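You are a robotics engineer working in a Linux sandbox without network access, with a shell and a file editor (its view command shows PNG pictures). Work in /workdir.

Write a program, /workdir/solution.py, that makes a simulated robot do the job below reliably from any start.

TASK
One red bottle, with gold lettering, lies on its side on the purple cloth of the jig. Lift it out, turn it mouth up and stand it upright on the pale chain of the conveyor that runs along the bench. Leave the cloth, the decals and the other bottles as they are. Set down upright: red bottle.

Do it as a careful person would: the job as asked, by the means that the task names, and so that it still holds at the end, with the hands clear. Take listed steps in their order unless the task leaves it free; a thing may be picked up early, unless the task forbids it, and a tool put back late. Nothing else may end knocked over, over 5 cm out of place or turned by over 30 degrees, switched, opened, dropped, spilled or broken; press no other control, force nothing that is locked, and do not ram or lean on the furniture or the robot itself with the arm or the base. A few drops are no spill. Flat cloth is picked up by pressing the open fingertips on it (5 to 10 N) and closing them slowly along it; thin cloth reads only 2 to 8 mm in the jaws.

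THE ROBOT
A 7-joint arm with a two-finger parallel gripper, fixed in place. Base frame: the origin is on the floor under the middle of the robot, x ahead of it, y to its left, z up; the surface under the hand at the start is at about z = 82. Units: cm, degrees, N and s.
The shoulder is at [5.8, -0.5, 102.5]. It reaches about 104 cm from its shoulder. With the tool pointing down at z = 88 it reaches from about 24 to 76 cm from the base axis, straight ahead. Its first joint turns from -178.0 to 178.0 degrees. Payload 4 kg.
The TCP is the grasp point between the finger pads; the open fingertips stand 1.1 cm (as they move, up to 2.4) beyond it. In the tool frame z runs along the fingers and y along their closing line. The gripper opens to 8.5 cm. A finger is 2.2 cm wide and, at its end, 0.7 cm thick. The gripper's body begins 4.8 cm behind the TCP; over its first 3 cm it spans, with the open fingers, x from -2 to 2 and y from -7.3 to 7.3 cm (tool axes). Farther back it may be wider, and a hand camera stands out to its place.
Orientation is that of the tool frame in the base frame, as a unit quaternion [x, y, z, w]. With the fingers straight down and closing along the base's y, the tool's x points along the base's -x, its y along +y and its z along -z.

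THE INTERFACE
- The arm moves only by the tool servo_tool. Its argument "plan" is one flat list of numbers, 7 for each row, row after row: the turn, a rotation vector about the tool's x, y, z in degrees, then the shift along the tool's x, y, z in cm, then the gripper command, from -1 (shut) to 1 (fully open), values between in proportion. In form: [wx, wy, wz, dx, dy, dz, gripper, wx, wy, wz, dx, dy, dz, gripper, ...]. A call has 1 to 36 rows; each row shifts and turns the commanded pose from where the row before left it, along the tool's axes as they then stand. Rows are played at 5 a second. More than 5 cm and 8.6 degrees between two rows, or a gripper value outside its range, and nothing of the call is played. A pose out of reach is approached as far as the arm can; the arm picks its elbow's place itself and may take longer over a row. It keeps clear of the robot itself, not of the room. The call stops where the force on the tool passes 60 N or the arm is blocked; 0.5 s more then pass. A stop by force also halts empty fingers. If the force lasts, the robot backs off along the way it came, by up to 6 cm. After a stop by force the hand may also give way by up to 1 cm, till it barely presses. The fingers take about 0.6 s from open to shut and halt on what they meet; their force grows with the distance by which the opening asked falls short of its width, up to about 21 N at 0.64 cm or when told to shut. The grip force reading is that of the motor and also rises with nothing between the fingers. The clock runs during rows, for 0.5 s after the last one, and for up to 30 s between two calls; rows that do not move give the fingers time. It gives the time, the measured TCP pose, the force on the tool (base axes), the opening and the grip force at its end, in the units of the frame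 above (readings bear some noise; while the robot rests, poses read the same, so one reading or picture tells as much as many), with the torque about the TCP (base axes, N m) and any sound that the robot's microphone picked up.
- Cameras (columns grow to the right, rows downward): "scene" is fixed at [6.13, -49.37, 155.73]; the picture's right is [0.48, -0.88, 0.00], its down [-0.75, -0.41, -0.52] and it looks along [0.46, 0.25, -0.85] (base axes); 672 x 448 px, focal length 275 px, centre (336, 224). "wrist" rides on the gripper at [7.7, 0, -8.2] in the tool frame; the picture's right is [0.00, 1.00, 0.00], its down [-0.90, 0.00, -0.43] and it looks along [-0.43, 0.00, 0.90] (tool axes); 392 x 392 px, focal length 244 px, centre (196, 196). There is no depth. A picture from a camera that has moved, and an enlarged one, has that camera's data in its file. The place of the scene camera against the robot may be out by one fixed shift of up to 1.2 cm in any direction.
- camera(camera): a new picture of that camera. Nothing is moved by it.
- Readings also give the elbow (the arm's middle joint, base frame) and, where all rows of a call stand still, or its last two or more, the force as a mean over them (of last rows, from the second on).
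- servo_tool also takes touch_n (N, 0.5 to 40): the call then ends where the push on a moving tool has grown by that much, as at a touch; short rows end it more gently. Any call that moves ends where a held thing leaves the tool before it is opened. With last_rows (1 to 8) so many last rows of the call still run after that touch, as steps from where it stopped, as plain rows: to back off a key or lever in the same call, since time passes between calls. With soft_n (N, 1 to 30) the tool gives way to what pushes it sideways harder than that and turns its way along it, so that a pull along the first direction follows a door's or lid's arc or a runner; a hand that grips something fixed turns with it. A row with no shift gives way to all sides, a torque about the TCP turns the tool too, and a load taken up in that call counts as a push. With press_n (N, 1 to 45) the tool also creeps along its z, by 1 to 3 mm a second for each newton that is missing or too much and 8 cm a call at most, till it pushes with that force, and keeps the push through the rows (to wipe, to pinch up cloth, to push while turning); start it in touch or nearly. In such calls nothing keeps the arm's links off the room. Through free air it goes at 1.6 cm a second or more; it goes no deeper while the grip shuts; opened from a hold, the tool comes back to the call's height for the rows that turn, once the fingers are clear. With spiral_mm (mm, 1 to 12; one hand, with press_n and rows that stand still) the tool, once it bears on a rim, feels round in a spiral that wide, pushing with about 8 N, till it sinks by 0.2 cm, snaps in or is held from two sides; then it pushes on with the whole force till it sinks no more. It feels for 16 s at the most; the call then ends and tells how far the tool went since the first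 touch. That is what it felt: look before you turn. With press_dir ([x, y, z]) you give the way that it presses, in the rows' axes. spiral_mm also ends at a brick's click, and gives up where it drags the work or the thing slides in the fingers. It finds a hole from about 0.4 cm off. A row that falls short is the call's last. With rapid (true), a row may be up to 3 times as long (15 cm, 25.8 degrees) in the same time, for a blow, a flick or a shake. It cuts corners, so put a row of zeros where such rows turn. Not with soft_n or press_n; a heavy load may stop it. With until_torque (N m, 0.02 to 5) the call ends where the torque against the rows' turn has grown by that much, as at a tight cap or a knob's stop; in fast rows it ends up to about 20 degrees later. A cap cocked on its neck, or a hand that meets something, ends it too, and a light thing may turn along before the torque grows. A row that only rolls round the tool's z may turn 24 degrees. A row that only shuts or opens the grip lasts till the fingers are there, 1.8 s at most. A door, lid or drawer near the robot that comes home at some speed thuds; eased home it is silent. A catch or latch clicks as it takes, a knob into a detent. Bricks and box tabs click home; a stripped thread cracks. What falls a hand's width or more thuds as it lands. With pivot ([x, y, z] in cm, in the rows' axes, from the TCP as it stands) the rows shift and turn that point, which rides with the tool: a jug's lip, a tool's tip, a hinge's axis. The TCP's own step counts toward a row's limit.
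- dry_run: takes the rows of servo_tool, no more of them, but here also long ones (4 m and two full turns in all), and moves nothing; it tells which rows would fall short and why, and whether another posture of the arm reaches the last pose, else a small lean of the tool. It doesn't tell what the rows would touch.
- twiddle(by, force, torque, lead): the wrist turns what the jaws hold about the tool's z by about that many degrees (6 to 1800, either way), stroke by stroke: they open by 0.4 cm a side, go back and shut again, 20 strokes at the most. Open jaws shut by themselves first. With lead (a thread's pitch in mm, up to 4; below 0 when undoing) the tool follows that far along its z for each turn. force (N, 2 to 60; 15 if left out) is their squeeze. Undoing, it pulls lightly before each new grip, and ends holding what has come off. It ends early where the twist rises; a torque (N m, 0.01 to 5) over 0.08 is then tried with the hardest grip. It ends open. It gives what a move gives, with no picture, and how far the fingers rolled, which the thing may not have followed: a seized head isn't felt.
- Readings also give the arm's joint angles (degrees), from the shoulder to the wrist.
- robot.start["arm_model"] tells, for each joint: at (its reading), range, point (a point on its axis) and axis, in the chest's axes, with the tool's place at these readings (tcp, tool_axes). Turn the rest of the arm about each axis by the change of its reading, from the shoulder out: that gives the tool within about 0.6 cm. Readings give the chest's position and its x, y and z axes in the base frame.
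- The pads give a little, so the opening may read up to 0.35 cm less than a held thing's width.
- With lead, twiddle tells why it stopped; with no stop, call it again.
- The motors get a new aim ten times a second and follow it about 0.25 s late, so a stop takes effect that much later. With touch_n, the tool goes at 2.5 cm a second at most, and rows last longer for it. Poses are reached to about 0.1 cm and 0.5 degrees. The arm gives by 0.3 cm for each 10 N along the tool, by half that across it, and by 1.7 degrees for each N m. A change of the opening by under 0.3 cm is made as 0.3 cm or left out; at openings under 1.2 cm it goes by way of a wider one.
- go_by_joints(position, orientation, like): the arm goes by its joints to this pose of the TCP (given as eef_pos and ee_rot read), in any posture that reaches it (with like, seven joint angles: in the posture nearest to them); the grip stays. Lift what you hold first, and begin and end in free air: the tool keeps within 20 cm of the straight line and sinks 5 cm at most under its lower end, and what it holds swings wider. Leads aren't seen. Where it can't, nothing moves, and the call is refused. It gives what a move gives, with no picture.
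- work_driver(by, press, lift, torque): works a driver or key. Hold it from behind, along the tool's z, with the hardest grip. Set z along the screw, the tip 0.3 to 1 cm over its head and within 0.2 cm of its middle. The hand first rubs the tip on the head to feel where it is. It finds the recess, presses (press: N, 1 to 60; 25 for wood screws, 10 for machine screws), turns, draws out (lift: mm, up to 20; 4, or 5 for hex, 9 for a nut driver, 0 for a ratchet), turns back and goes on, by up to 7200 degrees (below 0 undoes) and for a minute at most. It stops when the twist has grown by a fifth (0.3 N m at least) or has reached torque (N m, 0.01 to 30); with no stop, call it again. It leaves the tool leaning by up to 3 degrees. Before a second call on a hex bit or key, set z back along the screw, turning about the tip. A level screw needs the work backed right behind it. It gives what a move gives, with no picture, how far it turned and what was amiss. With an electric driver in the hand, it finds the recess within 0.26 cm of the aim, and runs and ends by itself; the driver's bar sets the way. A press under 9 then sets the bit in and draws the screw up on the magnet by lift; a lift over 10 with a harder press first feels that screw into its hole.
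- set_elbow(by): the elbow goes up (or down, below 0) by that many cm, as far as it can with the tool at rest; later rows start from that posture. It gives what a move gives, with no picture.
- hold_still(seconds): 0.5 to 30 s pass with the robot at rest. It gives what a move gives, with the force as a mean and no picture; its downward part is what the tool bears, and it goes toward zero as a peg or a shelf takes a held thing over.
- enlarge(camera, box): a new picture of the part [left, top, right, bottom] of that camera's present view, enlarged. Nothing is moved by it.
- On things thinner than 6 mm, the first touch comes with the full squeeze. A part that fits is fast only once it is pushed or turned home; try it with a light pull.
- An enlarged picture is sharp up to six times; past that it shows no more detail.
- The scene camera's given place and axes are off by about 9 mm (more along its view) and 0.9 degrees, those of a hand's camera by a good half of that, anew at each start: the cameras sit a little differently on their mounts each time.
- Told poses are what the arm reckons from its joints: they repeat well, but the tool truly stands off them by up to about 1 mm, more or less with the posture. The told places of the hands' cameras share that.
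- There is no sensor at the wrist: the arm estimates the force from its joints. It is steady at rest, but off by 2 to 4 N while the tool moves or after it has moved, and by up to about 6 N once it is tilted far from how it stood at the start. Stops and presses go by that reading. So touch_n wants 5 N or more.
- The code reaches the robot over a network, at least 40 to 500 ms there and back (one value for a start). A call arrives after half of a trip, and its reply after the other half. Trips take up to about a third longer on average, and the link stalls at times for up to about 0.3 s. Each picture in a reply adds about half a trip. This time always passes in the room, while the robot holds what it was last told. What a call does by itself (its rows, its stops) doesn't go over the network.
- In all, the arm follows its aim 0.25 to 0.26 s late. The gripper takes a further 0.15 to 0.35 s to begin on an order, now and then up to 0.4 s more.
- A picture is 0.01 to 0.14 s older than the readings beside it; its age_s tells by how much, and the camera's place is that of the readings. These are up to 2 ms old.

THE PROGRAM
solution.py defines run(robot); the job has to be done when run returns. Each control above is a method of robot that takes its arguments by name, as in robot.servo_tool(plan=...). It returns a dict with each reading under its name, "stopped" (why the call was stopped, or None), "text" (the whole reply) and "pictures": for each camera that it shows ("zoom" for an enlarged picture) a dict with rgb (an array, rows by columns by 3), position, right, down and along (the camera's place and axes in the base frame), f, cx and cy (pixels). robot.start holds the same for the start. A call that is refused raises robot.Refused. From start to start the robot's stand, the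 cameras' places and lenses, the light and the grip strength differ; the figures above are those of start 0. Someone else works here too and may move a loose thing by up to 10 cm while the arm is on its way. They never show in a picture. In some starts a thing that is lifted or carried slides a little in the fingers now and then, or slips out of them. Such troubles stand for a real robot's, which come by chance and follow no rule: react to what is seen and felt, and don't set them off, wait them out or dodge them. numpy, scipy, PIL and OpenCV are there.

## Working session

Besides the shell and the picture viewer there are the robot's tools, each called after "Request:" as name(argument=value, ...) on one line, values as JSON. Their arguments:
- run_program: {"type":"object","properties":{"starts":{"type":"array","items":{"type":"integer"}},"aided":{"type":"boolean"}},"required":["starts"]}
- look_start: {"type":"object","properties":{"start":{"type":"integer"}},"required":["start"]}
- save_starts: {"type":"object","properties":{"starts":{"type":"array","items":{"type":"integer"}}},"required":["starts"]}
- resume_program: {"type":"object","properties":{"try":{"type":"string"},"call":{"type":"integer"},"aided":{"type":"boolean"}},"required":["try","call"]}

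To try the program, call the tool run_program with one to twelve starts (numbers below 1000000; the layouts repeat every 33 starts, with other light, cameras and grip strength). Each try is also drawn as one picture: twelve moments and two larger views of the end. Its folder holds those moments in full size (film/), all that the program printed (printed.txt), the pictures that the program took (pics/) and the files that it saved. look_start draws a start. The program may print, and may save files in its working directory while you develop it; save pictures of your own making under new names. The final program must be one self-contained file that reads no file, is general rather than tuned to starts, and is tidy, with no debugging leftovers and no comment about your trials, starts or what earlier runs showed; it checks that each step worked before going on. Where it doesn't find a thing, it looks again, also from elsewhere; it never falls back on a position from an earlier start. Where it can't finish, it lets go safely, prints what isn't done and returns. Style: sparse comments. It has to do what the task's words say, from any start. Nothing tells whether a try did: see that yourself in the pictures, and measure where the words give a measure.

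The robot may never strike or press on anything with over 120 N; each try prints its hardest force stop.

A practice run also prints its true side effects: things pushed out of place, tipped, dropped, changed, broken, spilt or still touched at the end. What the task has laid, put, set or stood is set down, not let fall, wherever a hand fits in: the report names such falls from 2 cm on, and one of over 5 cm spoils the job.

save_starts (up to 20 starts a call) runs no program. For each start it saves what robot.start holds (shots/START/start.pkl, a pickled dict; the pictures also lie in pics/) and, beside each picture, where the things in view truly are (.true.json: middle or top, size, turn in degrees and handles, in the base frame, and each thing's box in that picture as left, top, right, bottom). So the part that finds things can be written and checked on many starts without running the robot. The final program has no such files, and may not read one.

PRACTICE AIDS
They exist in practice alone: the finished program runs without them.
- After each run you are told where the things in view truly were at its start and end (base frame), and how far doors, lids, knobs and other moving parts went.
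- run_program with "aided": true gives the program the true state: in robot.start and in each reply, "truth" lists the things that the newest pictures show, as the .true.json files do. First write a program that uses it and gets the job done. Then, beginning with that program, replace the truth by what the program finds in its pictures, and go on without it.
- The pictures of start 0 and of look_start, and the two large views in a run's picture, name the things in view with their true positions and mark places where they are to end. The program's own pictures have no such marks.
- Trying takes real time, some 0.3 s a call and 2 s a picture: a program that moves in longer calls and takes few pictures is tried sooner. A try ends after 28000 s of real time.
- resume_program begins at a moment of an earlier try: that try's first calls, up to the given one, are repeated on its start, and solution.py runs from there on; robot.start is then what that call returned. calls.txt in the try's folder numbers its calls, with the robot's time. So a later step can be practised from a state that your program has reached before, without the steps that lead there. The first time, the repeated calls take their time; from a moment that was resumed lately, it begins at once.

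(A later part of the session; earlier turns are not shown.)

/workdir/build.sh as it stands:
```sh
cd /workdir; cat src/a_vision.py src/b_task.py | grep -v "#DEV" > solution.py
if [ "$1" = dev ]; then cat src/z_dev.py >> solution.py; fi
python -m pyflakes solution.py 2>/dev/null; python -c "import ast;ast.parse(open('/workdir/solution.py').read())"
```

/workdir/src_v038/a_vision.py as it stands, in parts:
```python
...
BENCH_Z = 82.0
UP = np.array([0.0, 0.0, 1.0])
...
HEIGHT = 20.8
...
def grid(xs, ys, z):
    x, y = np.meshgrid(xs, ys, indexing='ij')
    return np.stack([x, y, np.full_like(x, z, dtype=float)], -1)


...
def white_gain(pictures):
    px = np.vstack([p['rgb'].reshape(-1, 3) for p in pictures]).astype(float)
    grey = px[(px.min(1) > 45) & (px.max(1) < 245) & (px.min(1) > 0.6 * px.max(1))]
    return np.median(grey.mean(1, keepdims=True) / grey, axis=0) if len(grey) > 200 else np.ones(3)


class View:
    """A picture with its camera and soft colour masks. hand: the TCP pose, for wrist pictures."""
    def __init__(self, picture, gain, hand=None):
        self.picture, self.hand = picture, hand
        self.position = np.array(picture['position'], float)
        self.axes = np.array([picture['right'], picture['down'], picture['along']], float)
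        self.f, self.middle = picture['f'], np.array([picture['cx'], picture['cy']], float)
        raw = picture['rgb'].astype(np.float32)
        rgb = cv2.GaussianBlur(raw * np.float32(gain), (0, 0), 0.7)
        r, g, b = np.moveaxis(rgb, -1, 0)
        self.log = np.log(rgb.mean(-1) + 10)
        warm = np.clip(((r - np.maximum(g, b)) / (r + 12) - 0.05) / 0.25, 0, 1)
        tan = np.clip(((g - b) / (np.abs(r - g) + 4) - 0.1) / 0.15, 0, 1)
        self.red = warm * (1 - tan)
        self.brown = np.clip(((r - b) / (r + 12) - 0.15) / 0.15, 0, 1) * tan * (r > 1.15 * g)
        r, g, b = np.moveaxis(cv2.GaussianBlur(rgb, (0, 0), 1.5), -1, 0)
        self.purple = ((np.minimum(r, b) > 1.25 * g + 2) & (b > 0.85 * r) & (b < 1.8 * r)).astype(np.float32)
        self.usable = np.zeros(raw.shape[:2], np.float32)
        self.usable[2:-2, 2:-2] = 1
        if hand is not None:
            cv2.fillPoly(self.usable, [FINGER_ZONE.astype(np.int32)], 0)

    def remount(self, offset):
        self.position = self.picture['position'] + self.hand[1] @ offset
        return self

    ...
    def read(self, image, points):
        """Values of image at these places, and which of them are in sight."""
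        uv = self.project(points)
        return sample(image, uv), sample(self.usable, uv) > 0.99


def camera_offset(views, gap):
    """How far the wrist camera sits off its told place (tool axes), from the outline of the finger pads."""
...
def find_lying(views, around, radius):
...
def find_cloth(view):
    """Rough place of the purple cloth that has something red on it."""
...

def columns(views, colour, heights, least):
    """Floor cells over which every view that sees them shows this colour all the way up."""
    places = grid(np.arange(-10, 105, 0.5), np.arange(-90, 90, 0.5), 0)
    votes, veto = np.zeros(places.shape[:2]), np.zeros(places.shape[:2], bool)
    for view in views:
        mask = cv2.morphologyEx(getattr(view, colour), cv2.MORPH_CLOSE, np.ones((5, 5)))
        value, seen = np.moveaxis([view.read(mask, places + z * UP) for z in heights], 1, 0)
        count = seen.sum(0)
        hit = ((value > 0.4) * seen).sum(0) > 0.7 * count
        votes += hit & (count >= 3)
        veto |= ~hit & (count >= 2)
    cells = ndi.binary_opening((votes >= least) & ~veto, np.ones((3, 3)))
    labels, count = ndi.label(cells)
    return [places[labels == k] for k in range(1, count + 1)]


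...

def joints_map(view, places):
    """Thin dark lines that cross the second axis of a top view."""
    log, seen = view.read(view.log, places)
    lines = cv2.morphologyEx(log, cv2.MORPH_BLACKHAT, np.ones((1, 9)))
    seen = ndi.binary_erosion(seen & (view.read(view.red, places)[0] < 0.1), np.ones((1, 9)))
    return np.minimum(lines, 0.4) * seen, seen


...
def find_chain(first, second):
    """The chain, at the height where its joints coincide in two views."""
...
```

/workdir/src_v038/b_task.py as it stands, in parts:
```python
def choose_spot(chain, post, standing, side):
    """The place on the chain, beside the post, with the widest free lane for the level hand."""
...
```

Request:
run_program(starts=[122,123,124,125,126])

```text
start 122: the program ran to its end; ended at 96 s after 52 calls; force stops 0; side effects: none; picture: runs/039_start122/film.png
truly, at the start (base frame, cm): red bottle with a gold name middle [25.7, -55.7, 88.5], turned -91.0 degrees; conveyor chain middle [73.5, -21.5, 84.4], turned -90.0 degrees; red bottle with a crooked band middle [40.8, -21.9, 92.4], turned -150.0 degrees; banded red bottle middle [27.5, -18.3, 92.4], turned 82.0 degrees; banded red bottle middle [45.0, -10.5, 92.4], turned -80.0 degrees; banded red bottle middle [20.3, -24.9, 92.4], turned 88.0 degrees; banded red bottle middle [55.5, -12.0, 92.4], turned -110.0 degrees; square gold decal middle [39.1, -32.4, 82.9], its own corners [[38.1, -30.4, 83.3], [37.1, -33.4, 82.7], [40.2, -34.3, 82.6], [41.1, -31.3, 83.1]], 100% lying open; square gold decal middle [38.5, -34.3, 82.7], its own corners [[37.7, -32.2, 82.9], [36.4, -35.1, 82.6], [39.4, -36.4, 82.5], [40.7, -33.5, 82.8]], 100% lying open; square gold decal middle [42.3, -34.0, 82.7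], its own corners [[40.6, -32.5, 82.9], [40.8, -35.7, 82.6], [44.0, -35.5, 82.6], [43.8, -32.3, 82.9]], 100% lying open; clear film sheet middle [46.4, -32.7, 83.0], its own corners [[37.2, -26.0, 84.2], [37.2, -39.7, 82.5], [55.0, -38.6, 82.5], [56.2, -26.4, 84.1]], 100% lying open; laser switch middle [33.5, -51.9, 130.3], turned to 25.0 degrees (shut -25.0, open 25.0); clear film sheet middle [47.2, -35.8, 82.8], its own corners [[38.6, -29.0, 83.6], [37.1, -43.3, 82.5], [56.2, -42.8, 82.5], [56.8, -28.3, 83.7]], 100% lying open; square gold decal middle [49.0, -34.8, 82.6], its own corners [[47.8, -32.9, 82.8], [47.1, -36.0, 82.6], [50.2, -36.7, 82.5], [50.9, -33.6, 82.7]], 100% lying open; square gold decal middle [55.1, -33.0, 82.8], its own corners [[53.6, -31.3, 83.1], [53.4, -34.4, 82.6], [56.6, -34.6, 82.6], [56.8, -31.5, 83.0]], 100% lying open; gold name decal middle [48.4, -40.9, 82.5], its own corners [[52.8, -43.6, 82.5], [53.5, -40.1, 82.5], [43.9, -38.1, 82.5], [43.2, -41.6, 82.5]], 100% lying open
truly, at the end (base frame, cm): red bottle with a gold name middle [74.1, -38.6, 95.8], turned -91.0 degrees; conveyor chain middle [73.5, -21.5, 84.4], turned -90.0 degrees; gold name decal middle [48.4, -40.9, 82.5], its own corners [[52.8, -43.6, 82.5], [53.5, -40.1, 82.5], [43.9, -38.1, 82.5], [43.2, -41.6, 82.5]], 100% lying open; clear film sheet middle [47.2, -35.8, 82.8], its own corners [[38.6, -29.0, 83.6], [37.1, -43.3, 82.5], [56.2, -42.8, 82.5], [56.8, -28.3, 83.7]], 100% lying open; steel decal tray middle [47.6, -42.9, 82.9], turned -90.0 degrees; clear film sheet middle [46.4, -32.7, 83.0], its own corners [[37.2, -26.0, 84.2], [37.2, -39.7, 82.5], [55.0, -38.6, 82.5], [56.2, -26.4, 84.1]], 100% lying open; tray liner middle [47.5, -45.4,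 82.5], its own corners [[38.8, -36.0, 82.5], [38.8, -54.2, 82.5], [56.0, -55.3, 82.4], [56.4, -36.1, 82.4]], 100% lying open; red bottle with a crooked band middle [40.8, -21.9, 92.4], turned -150.0 degrees; tray liner middle [46.9, -45.6, 82.4], its own corners [[38.0, -36.0, 82.4], [38.0, -54.6, 82.4], [55.5, -55.6, 82.4], [55.9, -36.0, 82.4]], 100% lying open; tray liner middle [46.9, -45.8, 82.4], its own corners [[37.0, -36.0, 82.4], [37.0, -55.0, 82.4], [56.5, -56.0, 82.4], [56.9, -36.0, 82.4]], 100% lying open; gold name decal middle [51.6, -52.1, 82.5], its own corners [[46.4, -51.3, 82.5], [47.1, -54.8, 82.5], [56.7, -53.0, 82.7], [56.1, -49.5, 82.5]], 100% lying open; square gold decal middle [42.3, -34.0, 82.7], its own corners [[40.6, -32.5, 82.9], [40.8, -35.7, 82.6], [44.0, -35.5, 82.6], [43.8, -32.3, 82.9]], 100% lying open; banded red bottle middle [55.5, -12.0, 92.4], turned -110.0 degrees; gold name decal middle [43.0, -47.9, 82.5], its own corners [[37.9, -46.8, 82.4], [38.4, -50.3, 82.5], [48.1, -49.0, 82.5], [47.6, -45.4, 82.5]], 100% lying open; gold name decal middle [50.4, -55.9, 82.5], its own corners [[45.2, -55.5, 82.5], [46.3, -58.9, 82.9], [55.6, -56.3, 82.4], [54.7, -52.8, 82.6]], 100% lying open; square gold decal middle [39.1, -32.4, 82.9], its own corners [[38.1, -30.4, 83.3], [37.1, -33.4, 82.7], [40.2, -34.3, 82.6], [41.1, -31.3, 83.1]], 100% lying open
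truly, parts that move: laser switch turns from -25 (shut) to 25 (open) degrees: 25 at the start, 25 to 25 on the way, 25 at the end
Done: the red bottle stands upright on the chain.

start 123: the program ran to its end; ended at 109 s after 52 calls; force stops 0; side effects: none; picture: runs/039_start123/film.png
truly, at the start (base frame, cm): red bottle with a gold name middle [25.7, -55.7, 88.5], turned -91.0 degrees; conveyor chain middle [73.5, -21.5, 84.4], turned -90.0 degrees; red bottle with a crooked band middle [40.8, -21.9, 92.4], turned -150.0 degrees; banded red bottle middle [27.5, -18.3, 92.4], turned 82.0 degrees; banded red bottle middle [20.3, -24.9, 92.4], turned 88.0 degrees; banded red bottle middle [45.0, -10.5, 92.4], turned -80.0 degrees; square gold decal middle [39.1, -32.4, 82.9], its own corners [[38.1, -30.4, 83.3], [37.1, -33.4, 82.7], [40.2, -34.3, 82.6], [41.1, -31.3, 83.1]], 100% lying open; square gold decal middle [38.6, -34.3, 82.7], its own corners [[37.7, -32.2, 82.9], [36.4, -35.1, 82.6], [39.4, -36.4, 82.5], [40.7, -33.5, 82.8]], 100% lying open; square gold decal middle [42.3, -34.0, 82.7], its own corners [[40.6, -32.5, 82.9], [40.8, -35.7, 82.6], [44.0, -35.5, 82.6], [43.8, -32.3, 82.9]], 100% lying open; clear film sheet middle [46.4, -32.7, 83.0], its own corners [[37.2, -26.0, 84.2], [37.2, -39.7, 82.5], [55.1, -38.6, 82.5], [56.2, -26.4, 84.1]], 100% lying open; clear film sheet middle [47.2, -35.8, 82.8], its own corners [[38.6, -28.9, 83.6], [37.1, -43.2, 82.5], [56.2, -42.8, 82.5], [56.8, -28.3, 83.7]], 100% lying open; square gold decal middle [49.0, -34.8, 82.6], its own corners [[47.8, -32.8, 82.8], [47.1, -35.9, 82.6], [50.2, -36.7, 82.5], [51.0, -33.6, 82.7]], 100% lying open; banded red bottle middle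 [55.5, -12.0, 92.4], turned -110.0 degrees; gold name decal middle [48.4, -40.9, 82.5], its own corners [[52.8, -43.6, 82.5], [53.5, -40.1, 82.5], [43.9, -38.1, 82.5], [43.2, -41.6, 82.5]], 100% lying open; steel decal tray middle [47.6, -42.9, 82.9], turned -90.0 degrees; square gold decal middle [55.1, -32.9, 82.8], its own corners [[53.7, -31.3, 83.1], [53.4, -34.4, 82.6], [56.6, -34.6, 82.6], [56.8, -31.5, 83.0]], 100% lying open
truly, at the end (base frame, cm): red bottle with a gold name middle [74.3, -38.0, 95.8], turned -90.0 degrees; conveyor chain middle [73.5, -21.5, 84.4], turned -90.0 degrees; square gold decal middle [55.1, -32.9, 82.8], its own corners [[53.7, -31.3, 83.1], [53.4, -34.4, 82.6], [56.6, -34.6, 82.6], [56.8, -31.5, 83.0]], 100% lying open; square gold decal middle [49.0, -34.8, 82.6], its own corners [[47.8, -32.8, 82.8], [47.1, -35.9, 82.6], [50.2, -36.7, 82.5], [51.0, -33.6, 82.7]], 100% lying open; gold name decal middle [48.4, -40.9, 82.5], its own corners [[52.8, -43.6, 82.5], [53.5, -40.1, 82.5], [43.9, -38.1, 82.5], [43.2, -41.6, 82.5]], 100% lying open; clear film sheet middle [47.2, -35.8, 82.8], its own corners [[38.6, -28.9, 83.6], [37.1, -43.2, 82.5], [56.2, -42.8, 82.5], [56.8, -28.3, 83.7]], 100% lying open; steel decal tray middle [47.6, -42.9, 82.9], turned -90.0 degrees; clear film sheet middle [46.4, -32.7, 83.0], its own corners [[37.2, -26.0, 84.2], [37.2, -39.7, 82.5], [55.1, -38.6, 82.5], [56.2, -26.4, 84.1]], 100% lying open; red bottle with a crooked band middle [40.8, -21.9, 92.4], turned -150.0 degrees; tray liner middle [47.5, -45.4, 82.5], its own corners [[38.9, -36.0, 82.5], [38.8, -54.2, 82.5], [56.0, -55.3, 82.4], [56.4, -36.1, 82.4]], 100% lying open; tray liner middle [46.9, -45.6, 82.4], its own corners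 [[38.1, -36.0, 82.4], [38.1, -54.6, 82.4], [55.5, -55.6, 82.4], [55.9, -36.0, 82.4]], 100% lying open; tray liner middle [46.9, -45.8, 82.4], its own corners [[37.1, -36.0, 82.4], [37.1, -55.0, 82.4], [56.5, -56.0, 82.4], [56.9, -36.0, 82.4]], 100% lying open; square gold decal middle [42.3, -34.0, 82.7], its own corners [[40.6, -32.5, 82.9], [40.8, -35.7, 82.6], [44.0, -35.5, 82.6], [43.8, -32.3, 82.9]], 100% lying open; banded red bottle middle [55.5, -12.0, 92.4], turned -110.0 degrees; gold name decal middle [43.0, -47.9, 82.5], its own corners [[37.9, -46.8, 82.4], [38.4, -50.3, 82.5], [48.1, -49.0, 82.5], [47.6, -45.4, 82.5]], 100% lying open; square gold decal middle [39.1, -32.4, 82.9], its own corners [[38.1, -30.4, 83.3], [37.1, -33.4, 82.7], [40.2, -34.3, 82.6], [41.1, -31.3, 83.1]], 100% lying open
truly, parts that move: laser switch turns from -25 (shut) to 25 (open) degrees: 25 at the start, 25 to 25 on the way, 25 at the end
Done: the red bottle stands upright on the chain.

start 124: the program ran to its end; ended at 111 s after 56 calls; force stops 0; side effects: none; picture: runs/039_start124/film.png
truly, at the start (base frame, cm): red bottle with a gold name middle [25.7, -55.7, 88.5], turned -91.0 degrees; conveyor chain middle [73.5, -21.5, 84.4], turned -90.0 degrees; banded red bottle middle [20.3, -24.9, 92.4], turned 88.0 degrees; banded red bottle middle [27.5, -18.3, 92.4], turned 82.0 degrees; red bottle with a crooked band middle [40.8, -21.9, 92.4], turned -150.0 degrees; laser switch middle [33.5, -51.9, 130.3], turned to 25.0 degrees (shut -25.0, open 25.0); square gold decal middle [39.1, -32.4, 82.9], its own corners [[38.1, -30.4, 83.3], [37.1, -33.4, 82.7], [40.2, -34.3, 82.6], [41.1, -31.3, 83.1]], 100% lying open; square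 gold decal middle [38.5, -34.3, 82.7], its own corners [[37.7, -32.2, 82.9], [36.4, -35.1, 82.6], [39.4, -36.4, 82.5], [40.7, -33.5, 82.8]], 100% lying open; banded red bottle middle [45.0, -10.5, 92.4], turned -80.0 degrees; square gold decal middle [42.3, -34.0, 82.7], its own corners [[40.6, -32.5, 82.9], [40.8, -35.7, 82.6], [44.0, -35.5, 82.6], [43.8, -32.3, 82.9]], 100% lying open; clear film sheet middle [46.4, -32.7, 83.0], its own corners [[37.2, -26.0, 84.2], [37.2, -39.7, 82.5], [55.0, -38.6, 82.5], [56.2, -26.4, 84.1]], 100% lying open; clear film sheet middle [47.2, -35.8, 82.8], its own corners [[38.6, -29.0, 83.6], [37.1, -43.3, 82.5], [56.2, -42.8, 82.5], [56.8, -28.3, 83.7]], 100% lying open; purple cloth middle [19.2, -56.3, 84.3], its own corners [[11.8, -48.6, 81.4], [10.2, -62.9, 82.2], [26.3, -64.9, 82.7], [28.3, -49.2, 83.4]], 85% lying open; square gold decal middle [49.0, -34.8, 82.6], its own corners [[47.8, -32.9, 82.8], [47.1, -36.0, 82.6], [50.2, -36.7, 82.5], [50.9, -33.6, 82.7]], 100% lying open; gold name decal middle [43.0, -47.9, 82.5], its own corners [[37.9, -46.8, 82.4], [38.4, -50.3, 82.5], [48.1, -49.0, 82.5], [47.6, -45.4, 82.5]], 100% lying open; gold name decal middle [48.4, -40.9, 82.5], its own corners [[52.8, -43.6, 82.5], [53.5, -40.1, 82.5], [43.9, -38.1, 82.5], [43.2, -41.6, 82.5]], 100% lying open
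truly, at the end (base frame, cm): red bottle with a gold name middle [73.8, -38.0, 95.8], turned -90.0 degrees; conveyor chain middle [73.5, -21.5, 84.4], turned -90.0 degrees; gold name decal middle [48.4, -40.9, 82.5], its own corners [[52.8, -43.6, 82.5], [53.5, -40.1, 82.5], [43.9, -38.1, 82.5], [43.2, -41.6, 82.5]], 100% lying open; clear film sheet middle [47.2, -35.8, 82.8], its own corners [[38.6, -29.0, 83.6], [37.1, -43.3, 82.5], [56.2, -42.8, 82.5], [56.8, -28.3, 83.7]], 100% lying open; red bottle with a crooked band middle [40.8, -21.9, 92.4], turned -150.0 degrees; steel decal tray middle [47.6, -42.9, 82.9], turned -90.0 degrees; clear film sheet middle [46.4, -32.7, 83.0], its own corners [[37.2, -26.0, 84.2], [37.2, -39.7, 82.5], [55.0, -38.6, 82.5], [56.2, -26.4, 84.1]], 100% lying open; tray liner middle [47.5, -45.4, 82.5], its own corners [[38.8, -36.0, 82.5], [38.8, -54.2, 82.5], [56.0, -55.3, 82.4], [56.4, -36.1, 82.4]], 100% lying open; tray liner middle [46.9, -45.6, 82.4], its own corners [[38.0, -36.0, 82.4], [38.0, -54.6, 82.4], [55.5, -55.6, 82.4], [55.9, -36.0, 82.4]], 100% lying open; tray liner middle [46.9, -45.8, 82.4], its own corners [[37.0, -36.0, 82.4], [37.0, -55.0, 82.4], [56.5, -56.0, 82.4], [56.9, -36.0, 82.4]], 100% lying open; square gold decal middle [42.3, -34.0, 82.7], its own corners [[40.6, -32.5, 82.9], [40.8, -35.7, 82.6], [44.0, -35.5, 82.6], [43.8, -32.3, 82.9]], 100% lying open; banded red bottle middle [55.5, -12.0, 92.4], turned -110.0 degrees; gold name decal middle [43.0, -47.9, 82.5], its own corners [[37.9, -46.8, 82.4], [38.4, -50.3, 82.5], [48.1, -49.0, 82.5], [47.6, -45.4, 82.5]], 100% lying open; square gold decal middle [39.1, -32.4, 82.9], its own corners [[38.1, -30.4, 83.3], [37.1, -33.4, 82.7], [40.2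, -34.3, 82.6], [41.1, -31.3, 83.1]], 100% lying open; square gold decal middle [38.5, -34.3, 82.7], its own corners [[37.7, -32.2, 82.9], [36.4, -35.1, 82.6], [39.4, -36.4, 82.5], [40.7, -33.5, 82.8]], 100% lying open; gold name decal middle [50.4, -55.9, 82.5], its own corners [[45.2, -55.5, 82.5], [46.3, -58.9, 82.9], [55.6, -56.3, 82.4], [54.7, -52.8, 82.6]], 100% lying open
truly, parts that move: laser switch turns from -25 (shut) to 25 (open) degrees: 25 at the start, 25 to 25 on the way, 25 at the end
Done: the red bottle stands upright on the chain.

start 125: the program ran to its end; ended at 24 s after 15 calls; force stops 0; side effects: none; picture: runs/039_start125/film.png
truly, at the start (base frame, cm): red bottle with a gold name middle [25.7, -55.7, 88.5], turned -91.0 degrees; conveyor chain middle [73.5, -21.5, 84.4], turned -90.0 degrees; red bottle with a crooked band middle [40.8, -21.9, 92.4], turned -150.0 degrees; banded red bottle middle [27.5, -18.3, 92.4], turned 82.0 degrees; banded red bottle middle [20.3, -24.9, 92.4], turned 88.0 degrees; laser switch middle [33.5, -51.9, 130.3], turned to 25.0 degrees (shut -25.0, open 25.0); square gold decal middle [39.1, -32.4, 82.9], its own corners [[38.1, -30.4, 83.3], [37.1, -33.4, 82.7], [40.2, -34.3, 82.6], [41.1, -31.3, 83.1]], 100% lying open; square gold decal middle [38.5, -34.3, 82.7], its own corners [[37.7, -32.2, 82.9], [36.4, -35.1, 82.6], [39.4, -36.4, 82.5], [40.7, -33.5, 82.8]], 100% lying open; banded red bottle middle [45.0, -10.5, 92.4], turned -80.0 degrees; square gold decal middle [42.3, -34.0, 82.7], its own corners [[40.6, -32.5, 82.9], [40.8, -35.7, 82.6], [44.0, -35.5, 82.6], [43.8, -32.3, 82.9]], 100% lying open; clear film sheet middle [46.4, -32.7, 83.0],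 its own corners [[37.2, -26.0, 84.2], [37.2, -39.7, 82.5], [55.0, -38.6, 82.5], [56.2, -26.4, 84.1]], 100% lying open; clear film sheet middle [47.2, -35.8, 82.8], its own corners [[38.6, -29.0, 83.6], [37.1, -43.3, 82.5], [56.2, -42.8, 82.5], [56.8, -28.3, 83.7]], 100% lying open; square gold decal middle [49.0, -34.8, 82.6], its own corners [[47.8, -32.9, 82.8], [47.1, -36.0, 82.6], [50.2, -36.7, 82.5], [50.9, -33.6, 82.7]], 100% lying open; gold name decal middle [48.4, -40.9, 82.5], its own corners [[52.8, -43.6, 82.5], [53.5, -40.1, 82.5], [43.9, -38.1, 82.5], [43.2, -41.6, 82.5]], 100% lying open; banded red bottle middle [55.5, -12.0, 92.4], turned -110.0 degrees; steel decal tray middle [47.6, -42.9, 82.9], turned -90.0 degrees
truly, at the end (base frame, cm): red bottle with a gold name middle [25.7, -55.7, 88.5], turned -91.0 degrees; conveyor chain middle [73.5, -21.5, 84.4], turned -90.0 degrees; banded red bottle middle [45.0, -10.5, 92.4], turned -80.0 degrees; red bottle with a crooked band middle [40.8, -21.9, 92.4], turned -150.0 degrees; banded red bottle middle [55.5, -12.0, 92.4], turned -110.0 degrees; banded red bottle middle [27.5, -18.3, 92.4], turned 82.0 degrees; banded red bottle middle [20.3, -24.9, 92.4], turned 88.0 degrees; emergency stop middle [61.1, 6.2, 90.9], slid to 0.0 (shut 0.0, open 0.9); gold name decal middle [47.6, 2.8, 82.0], its own corners [[42.6, 4.3, 82.0], [42.8, 0.7, 82.0], [52.6, 1.2, 82.0], [52.4, 4.8, 82.0]], 100% lying open; square gold decal middle [39.1, -32.4, 82.9], its own corners [[38.1, -30.4, 83.3], [37.1, -33.4, 82.7], [40.2, -34.3, 82.6], [41.1, -31.3, 83.1]], 100% lying open; clear film sheet middle [46.4, -32.7, 83.0], its own corners [[37.2, -26.0, 84.2], [37.2, -39.7, 82.5], [55.0, -38.6, 82.5], [56.2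, -26.4, 84.1]], 100% lying open; square gold decal middle [42.3, -34.0, 82.7], its own corners [[40.6, -32.5, 82.9], [40.8, -35.7, 82.6], [44.0, -35.5, 82.6], [43.8, -32.3, 82.9]], 100% lying open; square gold decal middle [38.5, -34.3, 82.7], its own corners [[37.7, -32.2, 82.9], [36.4, -35.1, 82.6], [39.4, -36.4, 82.5], [40.7, -33.5, 82.8]], 100% lying open; square gold decal middle [49.0, -34.8, 82.6], its own corners [[47.8, -32.9, 82.8], [47.1, -36.0, 82.6], [50.2, -36.7, 82.5], [50.9, -33.6, 82.7]], 100% lying open; clear film sheet middle [47.2, -35.8, 82.8], its own corners [[38.6, -29.0, 83.6], [37.1, -43.3, 82.5], [56.2, -42.8, 82.5], [56.8, -28.3, 83.7]], 100% lying open; square gold decal middle [55.1, -33.0, 82.8], its own corners [[53.6, -31.3, 83.1], [53.4, -34.4, 82.6], [56.6, -34.6, 82.6], [56.8, -31.5, 83.0]], 100% lying open
truly, parts that move: laser switch turns from -25 (shut) to 25 (open) degrees: 25 at the start, 25 to 25 on the way, 25 at the end; emergency stop slides from 0 (shut) to 9 (open) mm: 0 at the start, 0 to 0 on the way, 0 at the end
Not done: the red bottle is not standing on the chain, because the jig's post, which the arm has to pass, was not made out.

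start 126: the program ran to its end; ended at 103 s after 60 calls; force stops 0; side effects: none; picture: runs/039_start126/film.png
truly, at the start (base frame, cm): red bottle with a gold name middle [25.7, -55.7, 88.5], turned -91.0 degrees; conveyor chain middle [73.5, -21.5, 84.4], turned -90.0 degrees; red bottle with a crooked band middle [40.8, -21.9, 92.4], turned -150.0 degrees; banded red bottle middle [27.5, -18.3, 92.4], turned 82.0 degrees; banded red bottle middle [45.0, -10.5, 92.4], turned -80.0 degrees; banded red bottle middle [20.3, -24.9, 92.4], turned 88.0 degrees; banded red bottle middle [55.5, -12.0, 92.4], turned -110.0 degrees; laser switch middle [33.5, -51.9, 130.3], turned to 25.0 degrees (shut -25.0, open 25.0); square gold decal middle [39.1, -32.4, 82.9], its own corners [[38.1, -30.4, 83.3], [37.1, -33.4, 82.7], [40.2, -34.3, 82.6], [41.1, -31.3, 83.1]], 100% lying open; clear film sheet middle [46.4, -32.7, 83.0], its own corners [[37.2, -26.0, 84.2], [37.2, -39.7, 82.5], [55.0, -38.6, 82.5], [56.2, -26.4, 84.1]], 100% lying open; square gold decal middle [38.5, -34.3, 82.7], its own corners [[37.7, -32.2, 82.9], [36.4, -35.1, 82.6], [39.4, -36.4, 82.5], [40.7, -33.5, 82.8]], 100% lying open; square gold decal middle [42.3, -34.0, 82.7], its own corners [[40.6, -32.5, 82.9], [40.8, -35.7, 82.6], [44.0, -35.5, 82.6], [43.8, -32.3, 82.9]], 100% lying open; clear film sheet middle [47.2, -35.8, 82.8], its own corners [[38.6, -29.0, 83.6], [37.1, -43.3, 82.5], [56.2, -42.8, 82.5], [56.8, -28.3, 83.7]], 100% lying open; square gold decal middle [49.0, -34.8, 82.6], its own corners [[47.8, -32.9, 82.8], [47.1, -36.0, 82.6], [50.2, -36.7, 82.5], [50.9, -33.6, 82.7]], 100% lying open; square gold decal middle [55.1, -33.0, 82.8], its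 own corners [[53.6, -31.3, 83.1], [53.4, -34.4, 82.6], [56.6, -34.6, 82.6], [56.8, -31.5, 83.0]], 100% lying open; gold name decal middle [48.4, -40.9, 82.5], its own corners [[52.8, -43.6, 82.5], [53.5, -40.1, 82.5], [43.9, -38.1, 82.5], [43.2, -41.6, 82.5]], 100% lying open
truly, at the end (base frame, cm): red bottle with a gold name middle [73.2, -37.1, 95.8], turned -93.0 degrees; conveyor chain middle [73.5, -21.5, 84.4], turned -90.0 degrees; square gold decal middle [55.1, -33.0, 82.8], its own corners [[53.6, -31.3, 83.1], [53.4, -34.4, 82.6], [56.6, -34.6, 82.6], [56.8, -31.5, 83.0]], 100% lying open; square gold decal middle [49.0, -34.8, 82.6], its own corners [[47.8, -32.9, 82.8], [47.1, -36.0, 82.6], [50.2, -36.7, 82.5], [50.9, -33.6, 82.7]], 100% lying open; clear film sheet middle [47.2, -35.8, 82.8], its own corners [[38.6, -29.0, 83.6], [37.1, -43.3, 82.5], [56.2, -42.8, 82.5], [56.8, -28.3, 83.7]], 100% lying open; gold name decal middle [48.4, -40.9, 82.5], its own corners [[52.8, -43.6, 82.5], [53.5, -40.1, 82.5], [43.9, -38.1, 82.5], [43.2, -41.6, 82.5]], 100% lying open; red bottle with a crooked band middle [40.8, -21.9, 92.4], turned -150.0 degrees; clear film sheet middle [46.4, -32.7, 83.0], its own corners [[37.2, -26.0, 84.2], [37.2, -39.7, 82.5], [55.0, -38.6, 82.5], [56.2, -26.4, 84.1]], 100% lying open; steel decal tray middle [47.6, -42.9, 82.9], turned -90.0 degrees; tray liner middle [47.5, -45.4, 82.5], its own corners [[38.8, -36.0, 82.5], [38.8, -54.2, 82.5], [56.0, -55.3, 82.4], [56.4, -36.1, 82.4]], 100% lying open; tray liner middle [46.9, -45.6, 82.4], its own corners [[38.0, -36.0, 82.4], [38.0, -54.6, 82.4], [55.5, -55.6, 82.4], [55.9, -36.0, 82.4]], 100% lying open; tray liner middle [46.9, -45.8, 82.4], its own corners [[37.0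, -36.0, 82.4], [37.0, -55.0, 82.4], [56.5, -56.0, 82.4], [56.9, -36.0, 82.4]], 100% lying open; square gold decal middle [42.3, -34.0, 82.7], its own corners [[40.6, -32.5, 82.9], [40.8, -35.7, 82.6], [44.0, -35.5, 82.6], [43.8, -32.3, 82.9]], 100% lying open; banded red bottle middle [55.5, -12.0, 92.4], turned -110.0 degrees; gold name decal middle [51.6, -52.1, 82.5], its own corners [[46.4, -51.3, 82.5], [47.1, -54.8, 82.5], [56.7, -53.0, 82.7], [56.1, -49.5, 82.5]], 100% lying open; gold name decal middle [43.0, -47.9, 82.5], its own corners [[37.9, -46.8, 82.4], [38.4, -50.3, 82.5], [48.1, -49.0, 82.5], [47.6, -45.4, 82.5]], 100% lying open
truly, parts that move: laser switch turns from -25 (shut) to 25 (open) degrees: 25 at the start, 25 to 25 on the way, 25 at the end
Done: the red bottle stands upright on the chain.
```

```bash
cd /workdir; ls runs/039_start125/pics; cat runs/039_start125/pics/$(ls runs/039_start125/pics | grep wrist.json | tail -1); cat > t_post.py <<'EOF'
import json,glob,sys,numpy as np,cv2
from PIL import Image
exec(open('src/a_vision.py').read())
def pic(f):
    j=json.load(open(f[:-4]+'.json')); j['rgb']=np.array(Image.open(f).convert('RGB')); return j
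def hand_of(p):
    C=np.array([p['right'],p['down'],p['along']]).T
    T=np.array([[0,1,0],[-.9,0,-.43],[-.43,0,.9]]).T; R=Rotation.from_matrix(C@np.linalg.inv(T)).as_matrix()
    return np.array(p['position'])-R@[7.7,0,-8.2],R
def load(run):
    P=[pic(f) for f in sorted(glob.glob(f'runs/{run}/pics/*wrist.png'))]
    gain=white_gain([P[1],P[0]]); return [View(p,gain,hand_of(p)) for p in P[1:]],gain
if __name__=='__main__':
    V,gain=load(sys.argv[1]); print(gain,len(V))
    rows=[np.hstack([v.picture['rgb'] for v in V[:4]]),np.hstack([np.dstack([v.red,v.brown,v.brown])*255 for v in V[:4]]).astype(np.uint8)]
    cv2.imwrite('tmp/post.png',cv2.resize(np.vstack(rows),None,fx=.75,fy=.75,interpolation=cv2.INTER_AREA)[...,::-1])
EOF
python t_post.py 039_start125
```

```text
000_scene.json
000_scene.png
000_wrist.json
000_wrist.png
007_wrist.json
007_wrist.png
011_wrist.json
011_wrist.png
014_wrist.json
014_wrist.png
018_wrist.json
018_wrist.png
{"position": [42.27, -13.88, 127.36], "right": [-0.8726, -0.4885, 0.0014], "down": [-0.4788, 0.8546, -0.2013], "along": [0.0971, -0.1763, -0.9795], "f": 244.3, "cx": 196.0, "cy": 196.0, "age_s": 0.116}[1.01731602 0.99107143 0.99371069] 4
```

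View /workdir/tmp/post.png

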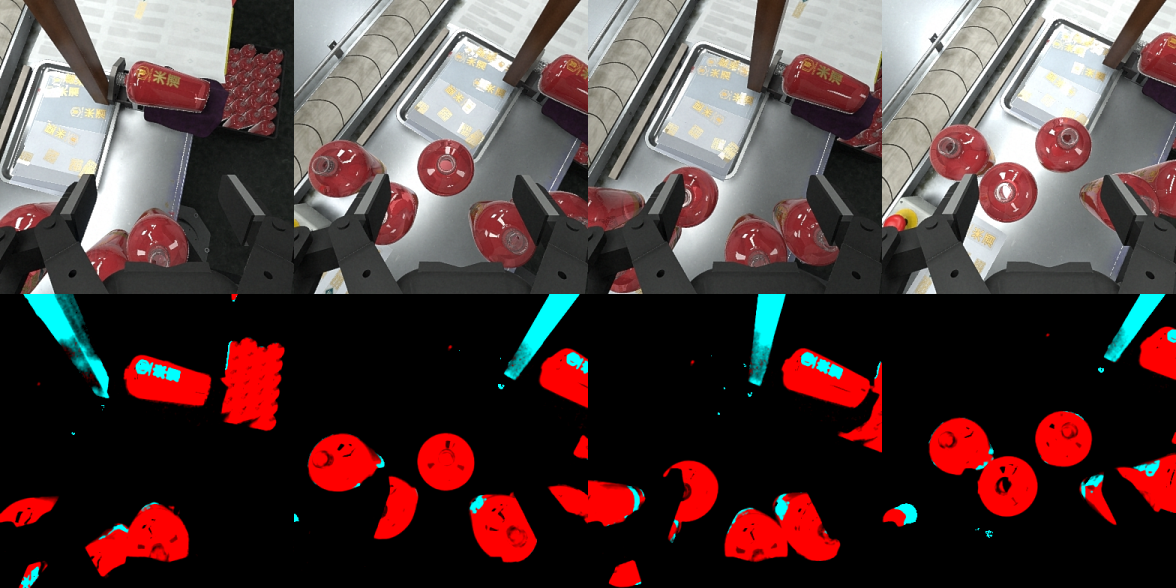

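```bash
cd /workdir && cat > surveys.py <<'EOF'
# all recorded surveys: (name, layout offset, [pictures with hands], start wrist picture)
import json,glob,sys,pickle,os,numpy as np,cv2
from PIL import Image
from scipy.spatial.transform import Rotation
def pic(f):
    j=json.load(open(f[:-4]+'.json')); j['rgb']=np.array(Image.open(f).convert('RGB')); return j
def hand_of(p):
    C=np.array([p['right'],p['down'],p['along']]).T
    T=np.array([[0,1,0],[-.9,0,-.43],[-.43,0,.9]]).T; R=Rotation.from_matrix(C@np.linalg.inv(T)).as_matrix()
    return np.array(p['position'])-R@[7.7,0,-8.2],R
def collect():
    S={}
    for d in sorted(glob.glob('runs/*')):
        n=int(d.split('/')[1][:3]); st=d.split('start')[1]
        if n<10 or n in (20,21,22,23,26,27,28,29,30,31,32,33,36): continue
        if os.path.exists(d+'/rec.pkl'):
            try: L=pickle.load(open(d+'/rec.pkl','rb'))
            except Exception: continue
            P=[e[2]['pictures']['wrist'] for e in L if e[0]=='camera']; s=L[0][2]['pictures']
            S[st]=(P[:7],s['wrist'],s.get('scene'))
        elif os.path.exists(d+'/pics/000_wrist.png') and len(glob.glob(d+'/pics/*wrist.png'))>4:
            P=[pic(f) for f in sorted(glob.glob(d+'/pics/*wrist.png'))]
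            S[st]=(P[1:8],P[0],pic(d+'/pics/000_scene.png'))
    return S
if __name__=='__main__':
    S=collect(); pickle.dump(S,open('tmp/surveys.pkl','wb')); print(len(S),list(S))
    P=S['125'][0]; im=P[0]['rgb']
    for u,v in ((75,20),(95,55),(108,75),(120,95),(128,112),(138,122)): print(im[v-2:v+3,u-2:u+3].mean((0,1)).round())
EOF
python surveys.py
```

```text
Traceback (most recent call last):
  File "/workdir/surveys.py", line 26, in <module>
    S=collect(); pickle.dump(S,open('tmp/surveys.pkl','wb')); print(len(S),list(S))
  File "/workdir/surveys.py", line 20, in collect
    S[st]=(P[:7],s['wrist'],s.get('scene'))
                 ~^^^^^^^^^
KeyError: 'wrist'
```

```bash
cd /workdir && sed -i "s/            S\[st\]=(P\[:7\],s\['wrist'\],s.get('scene'))/            if 'wrist' in s and 'scene' in s and len(P)>3 and L[0][2]['t']==0: S[st]=(P[:7],s['wrist'],s['scene'])/" surveys.py && python surveys.py
```

```text
32 ['2', '1', '16', '5', '10', '11', '12', '13', '14', '6', '7', '8', '18', '19', '20', '105', '111', '112', '113', '114', '115', '116', '117', '118', '119', '120', '121', '122', '123', '124', '125', '126']
[66. 45. 32.]
[77. 62. 52.]
[75. 61. 55.]
[74. 59. 51.]
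[81. 69. 63.]
[56. 39. 29.]
```

```bash
cd /workdir && python - <<'EOF'
a=open('src/a_vision.py').read()
def rep(s,x,y):
    assert s.count(x)==1,x
    return s.replace(x,y)
a=rep(a,"self.brown = np.clip(((r - b) / (r + 12) - 0.15) / 0.15, 0, 1) * tan * (r > 1.15 * g)",
        "self.brown = np.clip(((r - b) / (r + 12) - 0.08) / 0.12, 0, 1) * tan * (r > 1.08 * g)")
i=a.index("def columns(views"); j=a.index("def joints_map(")
a=a[:i]+'''def read_columns(view, image, places, heights):
    """Values of image at these heights over each place, and which of them are in sight."""
    return np.moveaxis([view.read(image, places + z * UP) for z in heights], 1, 0)


def find_post(views, near):
    """The place near this point over which the views, taken together, show brown all the way up."""
    steps = np.arange(-30, 30, 0.5)
    places = grid(near[0] + steps, near[1] + steps, 0)
    evidence = []
    for view in views:
        value, seen = read_columns(view, view.brown, places, BENCH_Z + np.arange(3, 28, 1.5))
        evidence.append(ndi.uniform_filter(((value - 0.4) * seen).sum(0), 5))
    total = np.sum(evidence, 0) * (np.sort(evidence, 0)[-2] > 1)
    if total.max() < 5:
        return None
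    labels = ndi.label(total > 0.8 * total.max())[0]
    return places[labels == labels.flat[total.argmax()]].mean(0)


def find_standing(views):
    """Floor cells over which every view that sees them shows red all the way up."""
    places = grid(np.arange(-10, 105, 0.5), np.arange(-90, 90, 0.5), 0)
    vote, veto = np.zeros((2, *places.shape[:2]), bool)
    for view in views:
        red = cv2.morphologyEx(view.red, cv2.MORPH_CLOSE, np.ones((5, 5)))
        value, seen = read_columns(view, red, places, BENCH_Z + np.arange(8, 17.0))
        count = seen.sum(0)
        hit = ((value > 0.4) * seen).sum(0) > 0.7 * count
        vote |= hit & (count >= 3)
        veto |= ~hit & (count >= 2)
    labels = ndi.label(ndi.binary_opening(vote & ~veto, np.ones((3, 3))))[0]
    return places[(labels > 0) & (np.bincount(labels.ravel())[labels] > 40)]


'''+a[j:]
open('src/a_vision.py','w').write(a)
EOF
cat > t_post2.py <<'EOF'
import pickle,numpy as np,sys
from surveys import hand_of
New,Old={},{}
exec(open('src/a_vision.py').read(),New); exec(open('src_v038/a_vision.py').read(),Old)
S=pickle.load(open('tmp/surveys.pkl','rb'))
rng=np.random.default_rng(0)
def aug(p,k):
    x=p['rgb'].astype(float)
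    if k=='pale': x=x.mean(-1,keepdims=True)+.6*(x-x.mean(-1,keepdims=True))
    if k=='dark': x=x*.45+rng.normal(0,4,x.shape)
    if k=='bright': x=255*(x/255)**.7*1.2
    if k=='warm': x=x*[1.15,1,.8]
    if k=='cool': x=x*[.82,1,1.15]
    return dict(p,rgb=np.clip(x,0,255).astype(np.uint8))
lay={}
for k in sys.argv[1:]:
    res={'old':[],'new':[]}; same=0
    for st,(P,w,sc) in S.items():
        P=[aug(p,k) for p in P[:4]]; w=aug(w,k)
        for name,M in (('new',New),('old',Old)):
            g=M['white_gain']([P[0],w]); V=[M['View'](p,g,hand_of(p)) for p in P]
            if name=='new':
                c=M['find_cloth'](V[0]); b=None if c is None else M['find_lying'](V[:1],c,22)
                if b is None: print(k,st,'no bottle','(no cloth)' if c is None else ''); 
                elif st not in lay: lay[st]=min(([0,0,0],[-5,-10,0],[-5,-5,0]),key=lambda o:np.linalg.norm((b.base+10.4*b.axis-o)[:2]-[30.7,-50.7]))
            if st not in lay: continue
            off=np.array(lay[st]); p=M['find_post'](V[:2],np.array([41,-50.7,88])+off)
            res[name].append([np.nan]*2 if p is None else (p-off)[:2])
            if k=='none':
                cells=M['find_standing'](V)
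                if name=='new': cn=cells
                else: same+=set(map(tuple,cn))==set(map(tuple,cells))
    for name,r in res.items():
        r=np.array(r); print(k,name,'missed',np.isnan(r[:,0]).sum(),'of',len(r),'mean',np.nanmean(r,0).round(1),'min',np.nanmin(r,0).round(1),'max',np.nanmax(r,0).round(1),flush=True)
    if k=='none': print('standing identical',same)
EOF
time python t_post2.py none pale dark bright warm cool
```

```text
none old missed 1 of 32 mean [ 44.5 -47.3] min [ 43.8 -49.1] max [ 45.2 -46. ]
none new missed 0 of 32 mean [ 44.4 -47.2] min [ 43.7 -48.3] max [ 45.1 -46.4]
standing identical 32
pale 2 no bottle (no cloth)
pale 1 no bottle (no cloth)
pale 16 no bottle (no cloth)
pale 5 no bottle (no cloth)
pale 10 no bottle (no cloth)
pale 11 no bottle (no cloth)
pale 12 no bottle (no cloth)
pale 13 no bottle (no cloth)
pale 14 no bottle (no cloth)
pale 6 no bottle (no cloth)
pale 7 no bottle (no cloth)
pale 8 no bottle (no cloth)
pale 18 no bottle (no cloth)
pale 19 no bottle (no cloth)
pale 20 no bottle (no cloth)
pale 105 no bottle (no cloth)
pale 111 no bottle (no cloth)
pale 112 no bottle (no cloth)
pale 113 no bottle (no cloth)
pale 114 no bottle (no cloth)
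pale 115 no bottle (no cloth)
pale 116 no bottle (no cloth)
pale 117 no bottle (no cloth)
pale 118 no bottle (no cloth)
pale 119 no bottle (no cloth)
pale 120 no bottle (no cloth)
pale 121 no bottle (no cloth)
pale 123 no bottle (no cloth)
pale 124 no bottle (no cloth)
pale 125 no bottle (no cloth)
pale 126 no bottle (no cloth)
pale old missed 32 of 32 mean [nan nan] min [nan nan] max [nan nan]
pale new missed 0 of 32 mean [ 44.4 -47.4] min [ 43.7 -48.7] max [ 45.  -46.5]
dark old missed 2 of 32 mean [ 44.5 -47.4] min [ 43.7 -49.1] max [ 45.1 -46. ]
dark new missed 0 of 32 mean [ 44.4 -47.4] min [ 43.7 -48.4] max [ 45.  -46.4]
bright old missed 23 of 32 mean [ 44.6 -47.9] min [ 43.5 -49.2] max [ 45.2 -47. ]
bright new missed 0 of 32 mean [ 44.4 -47.3] min [ 43.7 -48.5] max [ 45.  -46.4]
warm old missed 0 of 32 mean [ 44.5 -47.4] min [ 43.8 -49.1] max [ 45.1 -46.2]
warm new missed 0 of 32 mean [ 44.4 -47.1] min [ 43.7 -48.3] max [ 45.1 -46.4]
cool 116 no bottle (no cloth)
cool old missed 2 of 32 mean [ 44.5 -47.3] min [ 43.8 -49.1] max [ 45.1 -45.9]
cool new missed 1 of 32 mean [ 44.4 -47.2] min [ 43.7 -48.3] max [ 45.1 -46.4]/workdir/t_post2.py:34: RuntimeWarning: Mean of empty slice
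  r=np.array(r); print(k,name,'missed',np.isnan(r[:,0]).sum(),'of',len(r),'mean',np.nanmean(r,0).round(1),'min',np.nanmin(r,0).round(1),'max',np.nanmax(r,0).round(1),flush=True)
/workdir/t_post2.py:34: RuntimeWarning: All-NaN slice encountered
  r=np.array(r); print(k,name,'missed',np.isnan(r[:,0]).sum(),'of',len(r),'mean',np.nanmean(r,0).round(1),'min',np.nanmin(r,0).round(1),'max',np.nanmax(r,0).round(1),flush=True)

real	3m17.630s
user	3m9.396s
sys	0m1.598s
```

```bash
cd /workdir && cat > t_cloth.py <<'EOF'
import pickle,numpy as np,sys
from surveys import hand_of
exec(open('src/a_vision.py').read())
S=pickle.load(open('tmp/surveys.pkl','rb')); rows=[]
for st,(P,w,sc) in S.items():
    g=white_gain([P[0],w]); v=View(P[0],g,hand_of(P[0])); c=find_cloth(v)
    rgb=cv2.GaussianBlur(P[0]['rgb'].astype(np.float32)*np.float32(g),(0,0),1.5)
    m=ndi.binary_erosion(v.purple>0,iterations=3); col=np.median(rgb[m],0)
    rest=ndi.binary_erosion((v.purple==0)&(v.red<.05),iterations=4); r,gg,b=np.moveaxis(rgb,-1,0)
    q=(np.minimum(r,b)-2)/gg
    rows.append([*g,*col,(min(col[0],col[2])-2)/col[1],col[2]/col[0],m.sum(),np.percentile(q[rest],99.5)])
rows=np.array(rows); np.set_printoptions(precision=2,suppress=True,linewidth=150)
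print('gain rgb | cloth rgb | ratio b/r px other99.5'); print(rows.min(0)); print(np.median(rows,0)); print(rows.max(0))
EOF
python t_cloth.py
```

```text
gain rgb | cloth rgb | ratio b/r px other99.5
[   0.93    0.98    0.9    26.47   14.76   24.88    1.44    0.92 1965.      0.99]
[   1.02    0.99    0.99   37.04   22.25   35.36    1.5     0.95 2270.5     1.  ]
[   1.15    1.01    1.07   49.52   31.03   47.03    1.56    1.04 2455.      1.  ]
```

```bash
cd /workdir && sed -i 's/np.minimum(r, b) > 1.25 \* g + 2) \& (b > 0.85 \* r)/np.minimum(r, b) > 1.14 * g + 2) \& (b > 0.75 * r)/' src/a_vision.py && grep -n "self.purple =" src/a_vision.py && cat > t_survey.py <<'EOF'
import pickle,numpy as np,sys
from surveys import hand_of
exec(open('src/a_vision.py').read()); exec(open('src/b_task.py').read())
exec('rng=np.random.default_rng(0)\ndef aug'+open('t_post2.py').read().split('def aug')[1].split('lay={}')[0])
S=pickle.load(open('tmp/surveys.pkl','rb')); S.pop('125')
np.set_printoptions(precision=1,suppress=True,linewidth=150)
for k in sys.argv[1:]:
    R=[]; bad=[]; hints=0
    for st,(P,w,sc) in S.items():
        P=[aug(p,k) for p in P]; w=aug(w,k); sc=aug(sc,k)
        g=white_gain([P[0],w]); V=[View(p,g,hand_of(p)) for p in P]
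        c=find_cloth(V[0]); b=None if c is None else find_lying(V[:1],c,22)
        if b is None: bad.append((st,'cloth' if c is None else 'bottle')); continue
        off=np.array(min(([0,0,0],[-5,-10,0],[-5,-5,0]),key=lambda o:np.linalg.norm((b.base+10.4*b.axis-o)[:2]-[30.7,-50.7])))
        h=find_cloth(View(sc,white_gain([sc]))); hints+= h is not None and np.linalg.norm((h-off)[:2]-[26,-51])>15
        post=find_post(V[:2],b.base+HEIGHT*b.axis)
        if post is None: bad.append((st,'post')); continue
        o,sh=camera_offset(V[:4],8.5); o=o if sh>.3 else o*0
        for v in V: v.remount(o)
        ch=find_chain(V[2],V[3])
        if ch is None: bad.append((st,'chain')); continue
        cells=find_standing(V[:4]); standing=cells[np.linalg.norm((cells-b.base)[:,:2],axis=1)>20]
        try: spot=choose_spot(ch,post,standing,1)
        except Trouble: bad.append((st,'spot')); continue
        R.append(spot-off)
    R=np.array(R); print(k,'bad',bad,'false hints',hints,'spot',R.min(0),R.max(0),flush=True)
EOF
(python t_survey.py none pale dark > tmp/s1.txt 2>&1 &) ; python t_survey.py bright warm cool > tmp/s2.txt 2>&1; sleep 20; cat tmp/s1.txt tmp/s2.txt
```

```text
135:        self.purple = ((np.minimum(r, b) > 1.14 * g + 2) & (b > 0.75 * r) & (b < 1.8 * r)).astype(np.float32)
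none bad [] false hints 0 spot [ 78.  -33.7  84.7] [ 78.8 -32.   85.9]
pale bad [] false hints 0 spot [ 78.  -33.5  84.7] [ 78.8 -32.   85.9]
dark bad [] false hints 0 spot [ 77.7 -33.7  84.7] [ 78.8 -32.4  86. ]
bright bad [] false hints 0 spot [ 77.9 -33.8  84.7] [ 78.8 -32.   85.9]
warm bad [] false hints 0 spot [ 78.  -33.8  84.7] [ 78.8 -31.8  85.9]
cool bad [('116', 'post')] false hints 0 spot [ 78.  -33.7  84.7] [ 78.8 -31.8  85.9]
```

```bash
cd /workdir && sh build.sh && awk 'length>120{print FILENAME": "FNR": "length}' solution.py; grep -nE "pickle|open\(|DEV|truth|columns\(" solution.py; cp solution.py solution_v040.py; rm -rf src_v040; cp -r src src_v040; md5sum solution.py; python - <<'EOF'
import ast,re
s=open('/workdir/solution.py').read(); t=ast.parse(s)
names=[n.name for n in ast.walk(t) if isinstance(n,(ast.FunctionDef,ast.ClassDef))]+re.findall(r'^([A-Z_]+)\b.* =',s,re.M)+[a.asname or a.name for n in ast.walk(t) if isinstance(n,(ast.Import,ast.ImportFrom)) for a in n.names]
print('unused:',[n for n in names if len(re.findall(r'\b'+n+r'\b',s))<2])
EOF
```

```text
334:def read_columns(view, image, places, heights):
345:        value, seen = read_columns(view, view.brown, places, BENCH_Z + np.arange(3, 28, 1.5))
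360:        value, seen = read_columns(view, red, places, BENCH_Z + np.arange(8, 17.0))
f9c67ef12c1b8259ae9c245b1c0072ed  solution.py
unused: []
```

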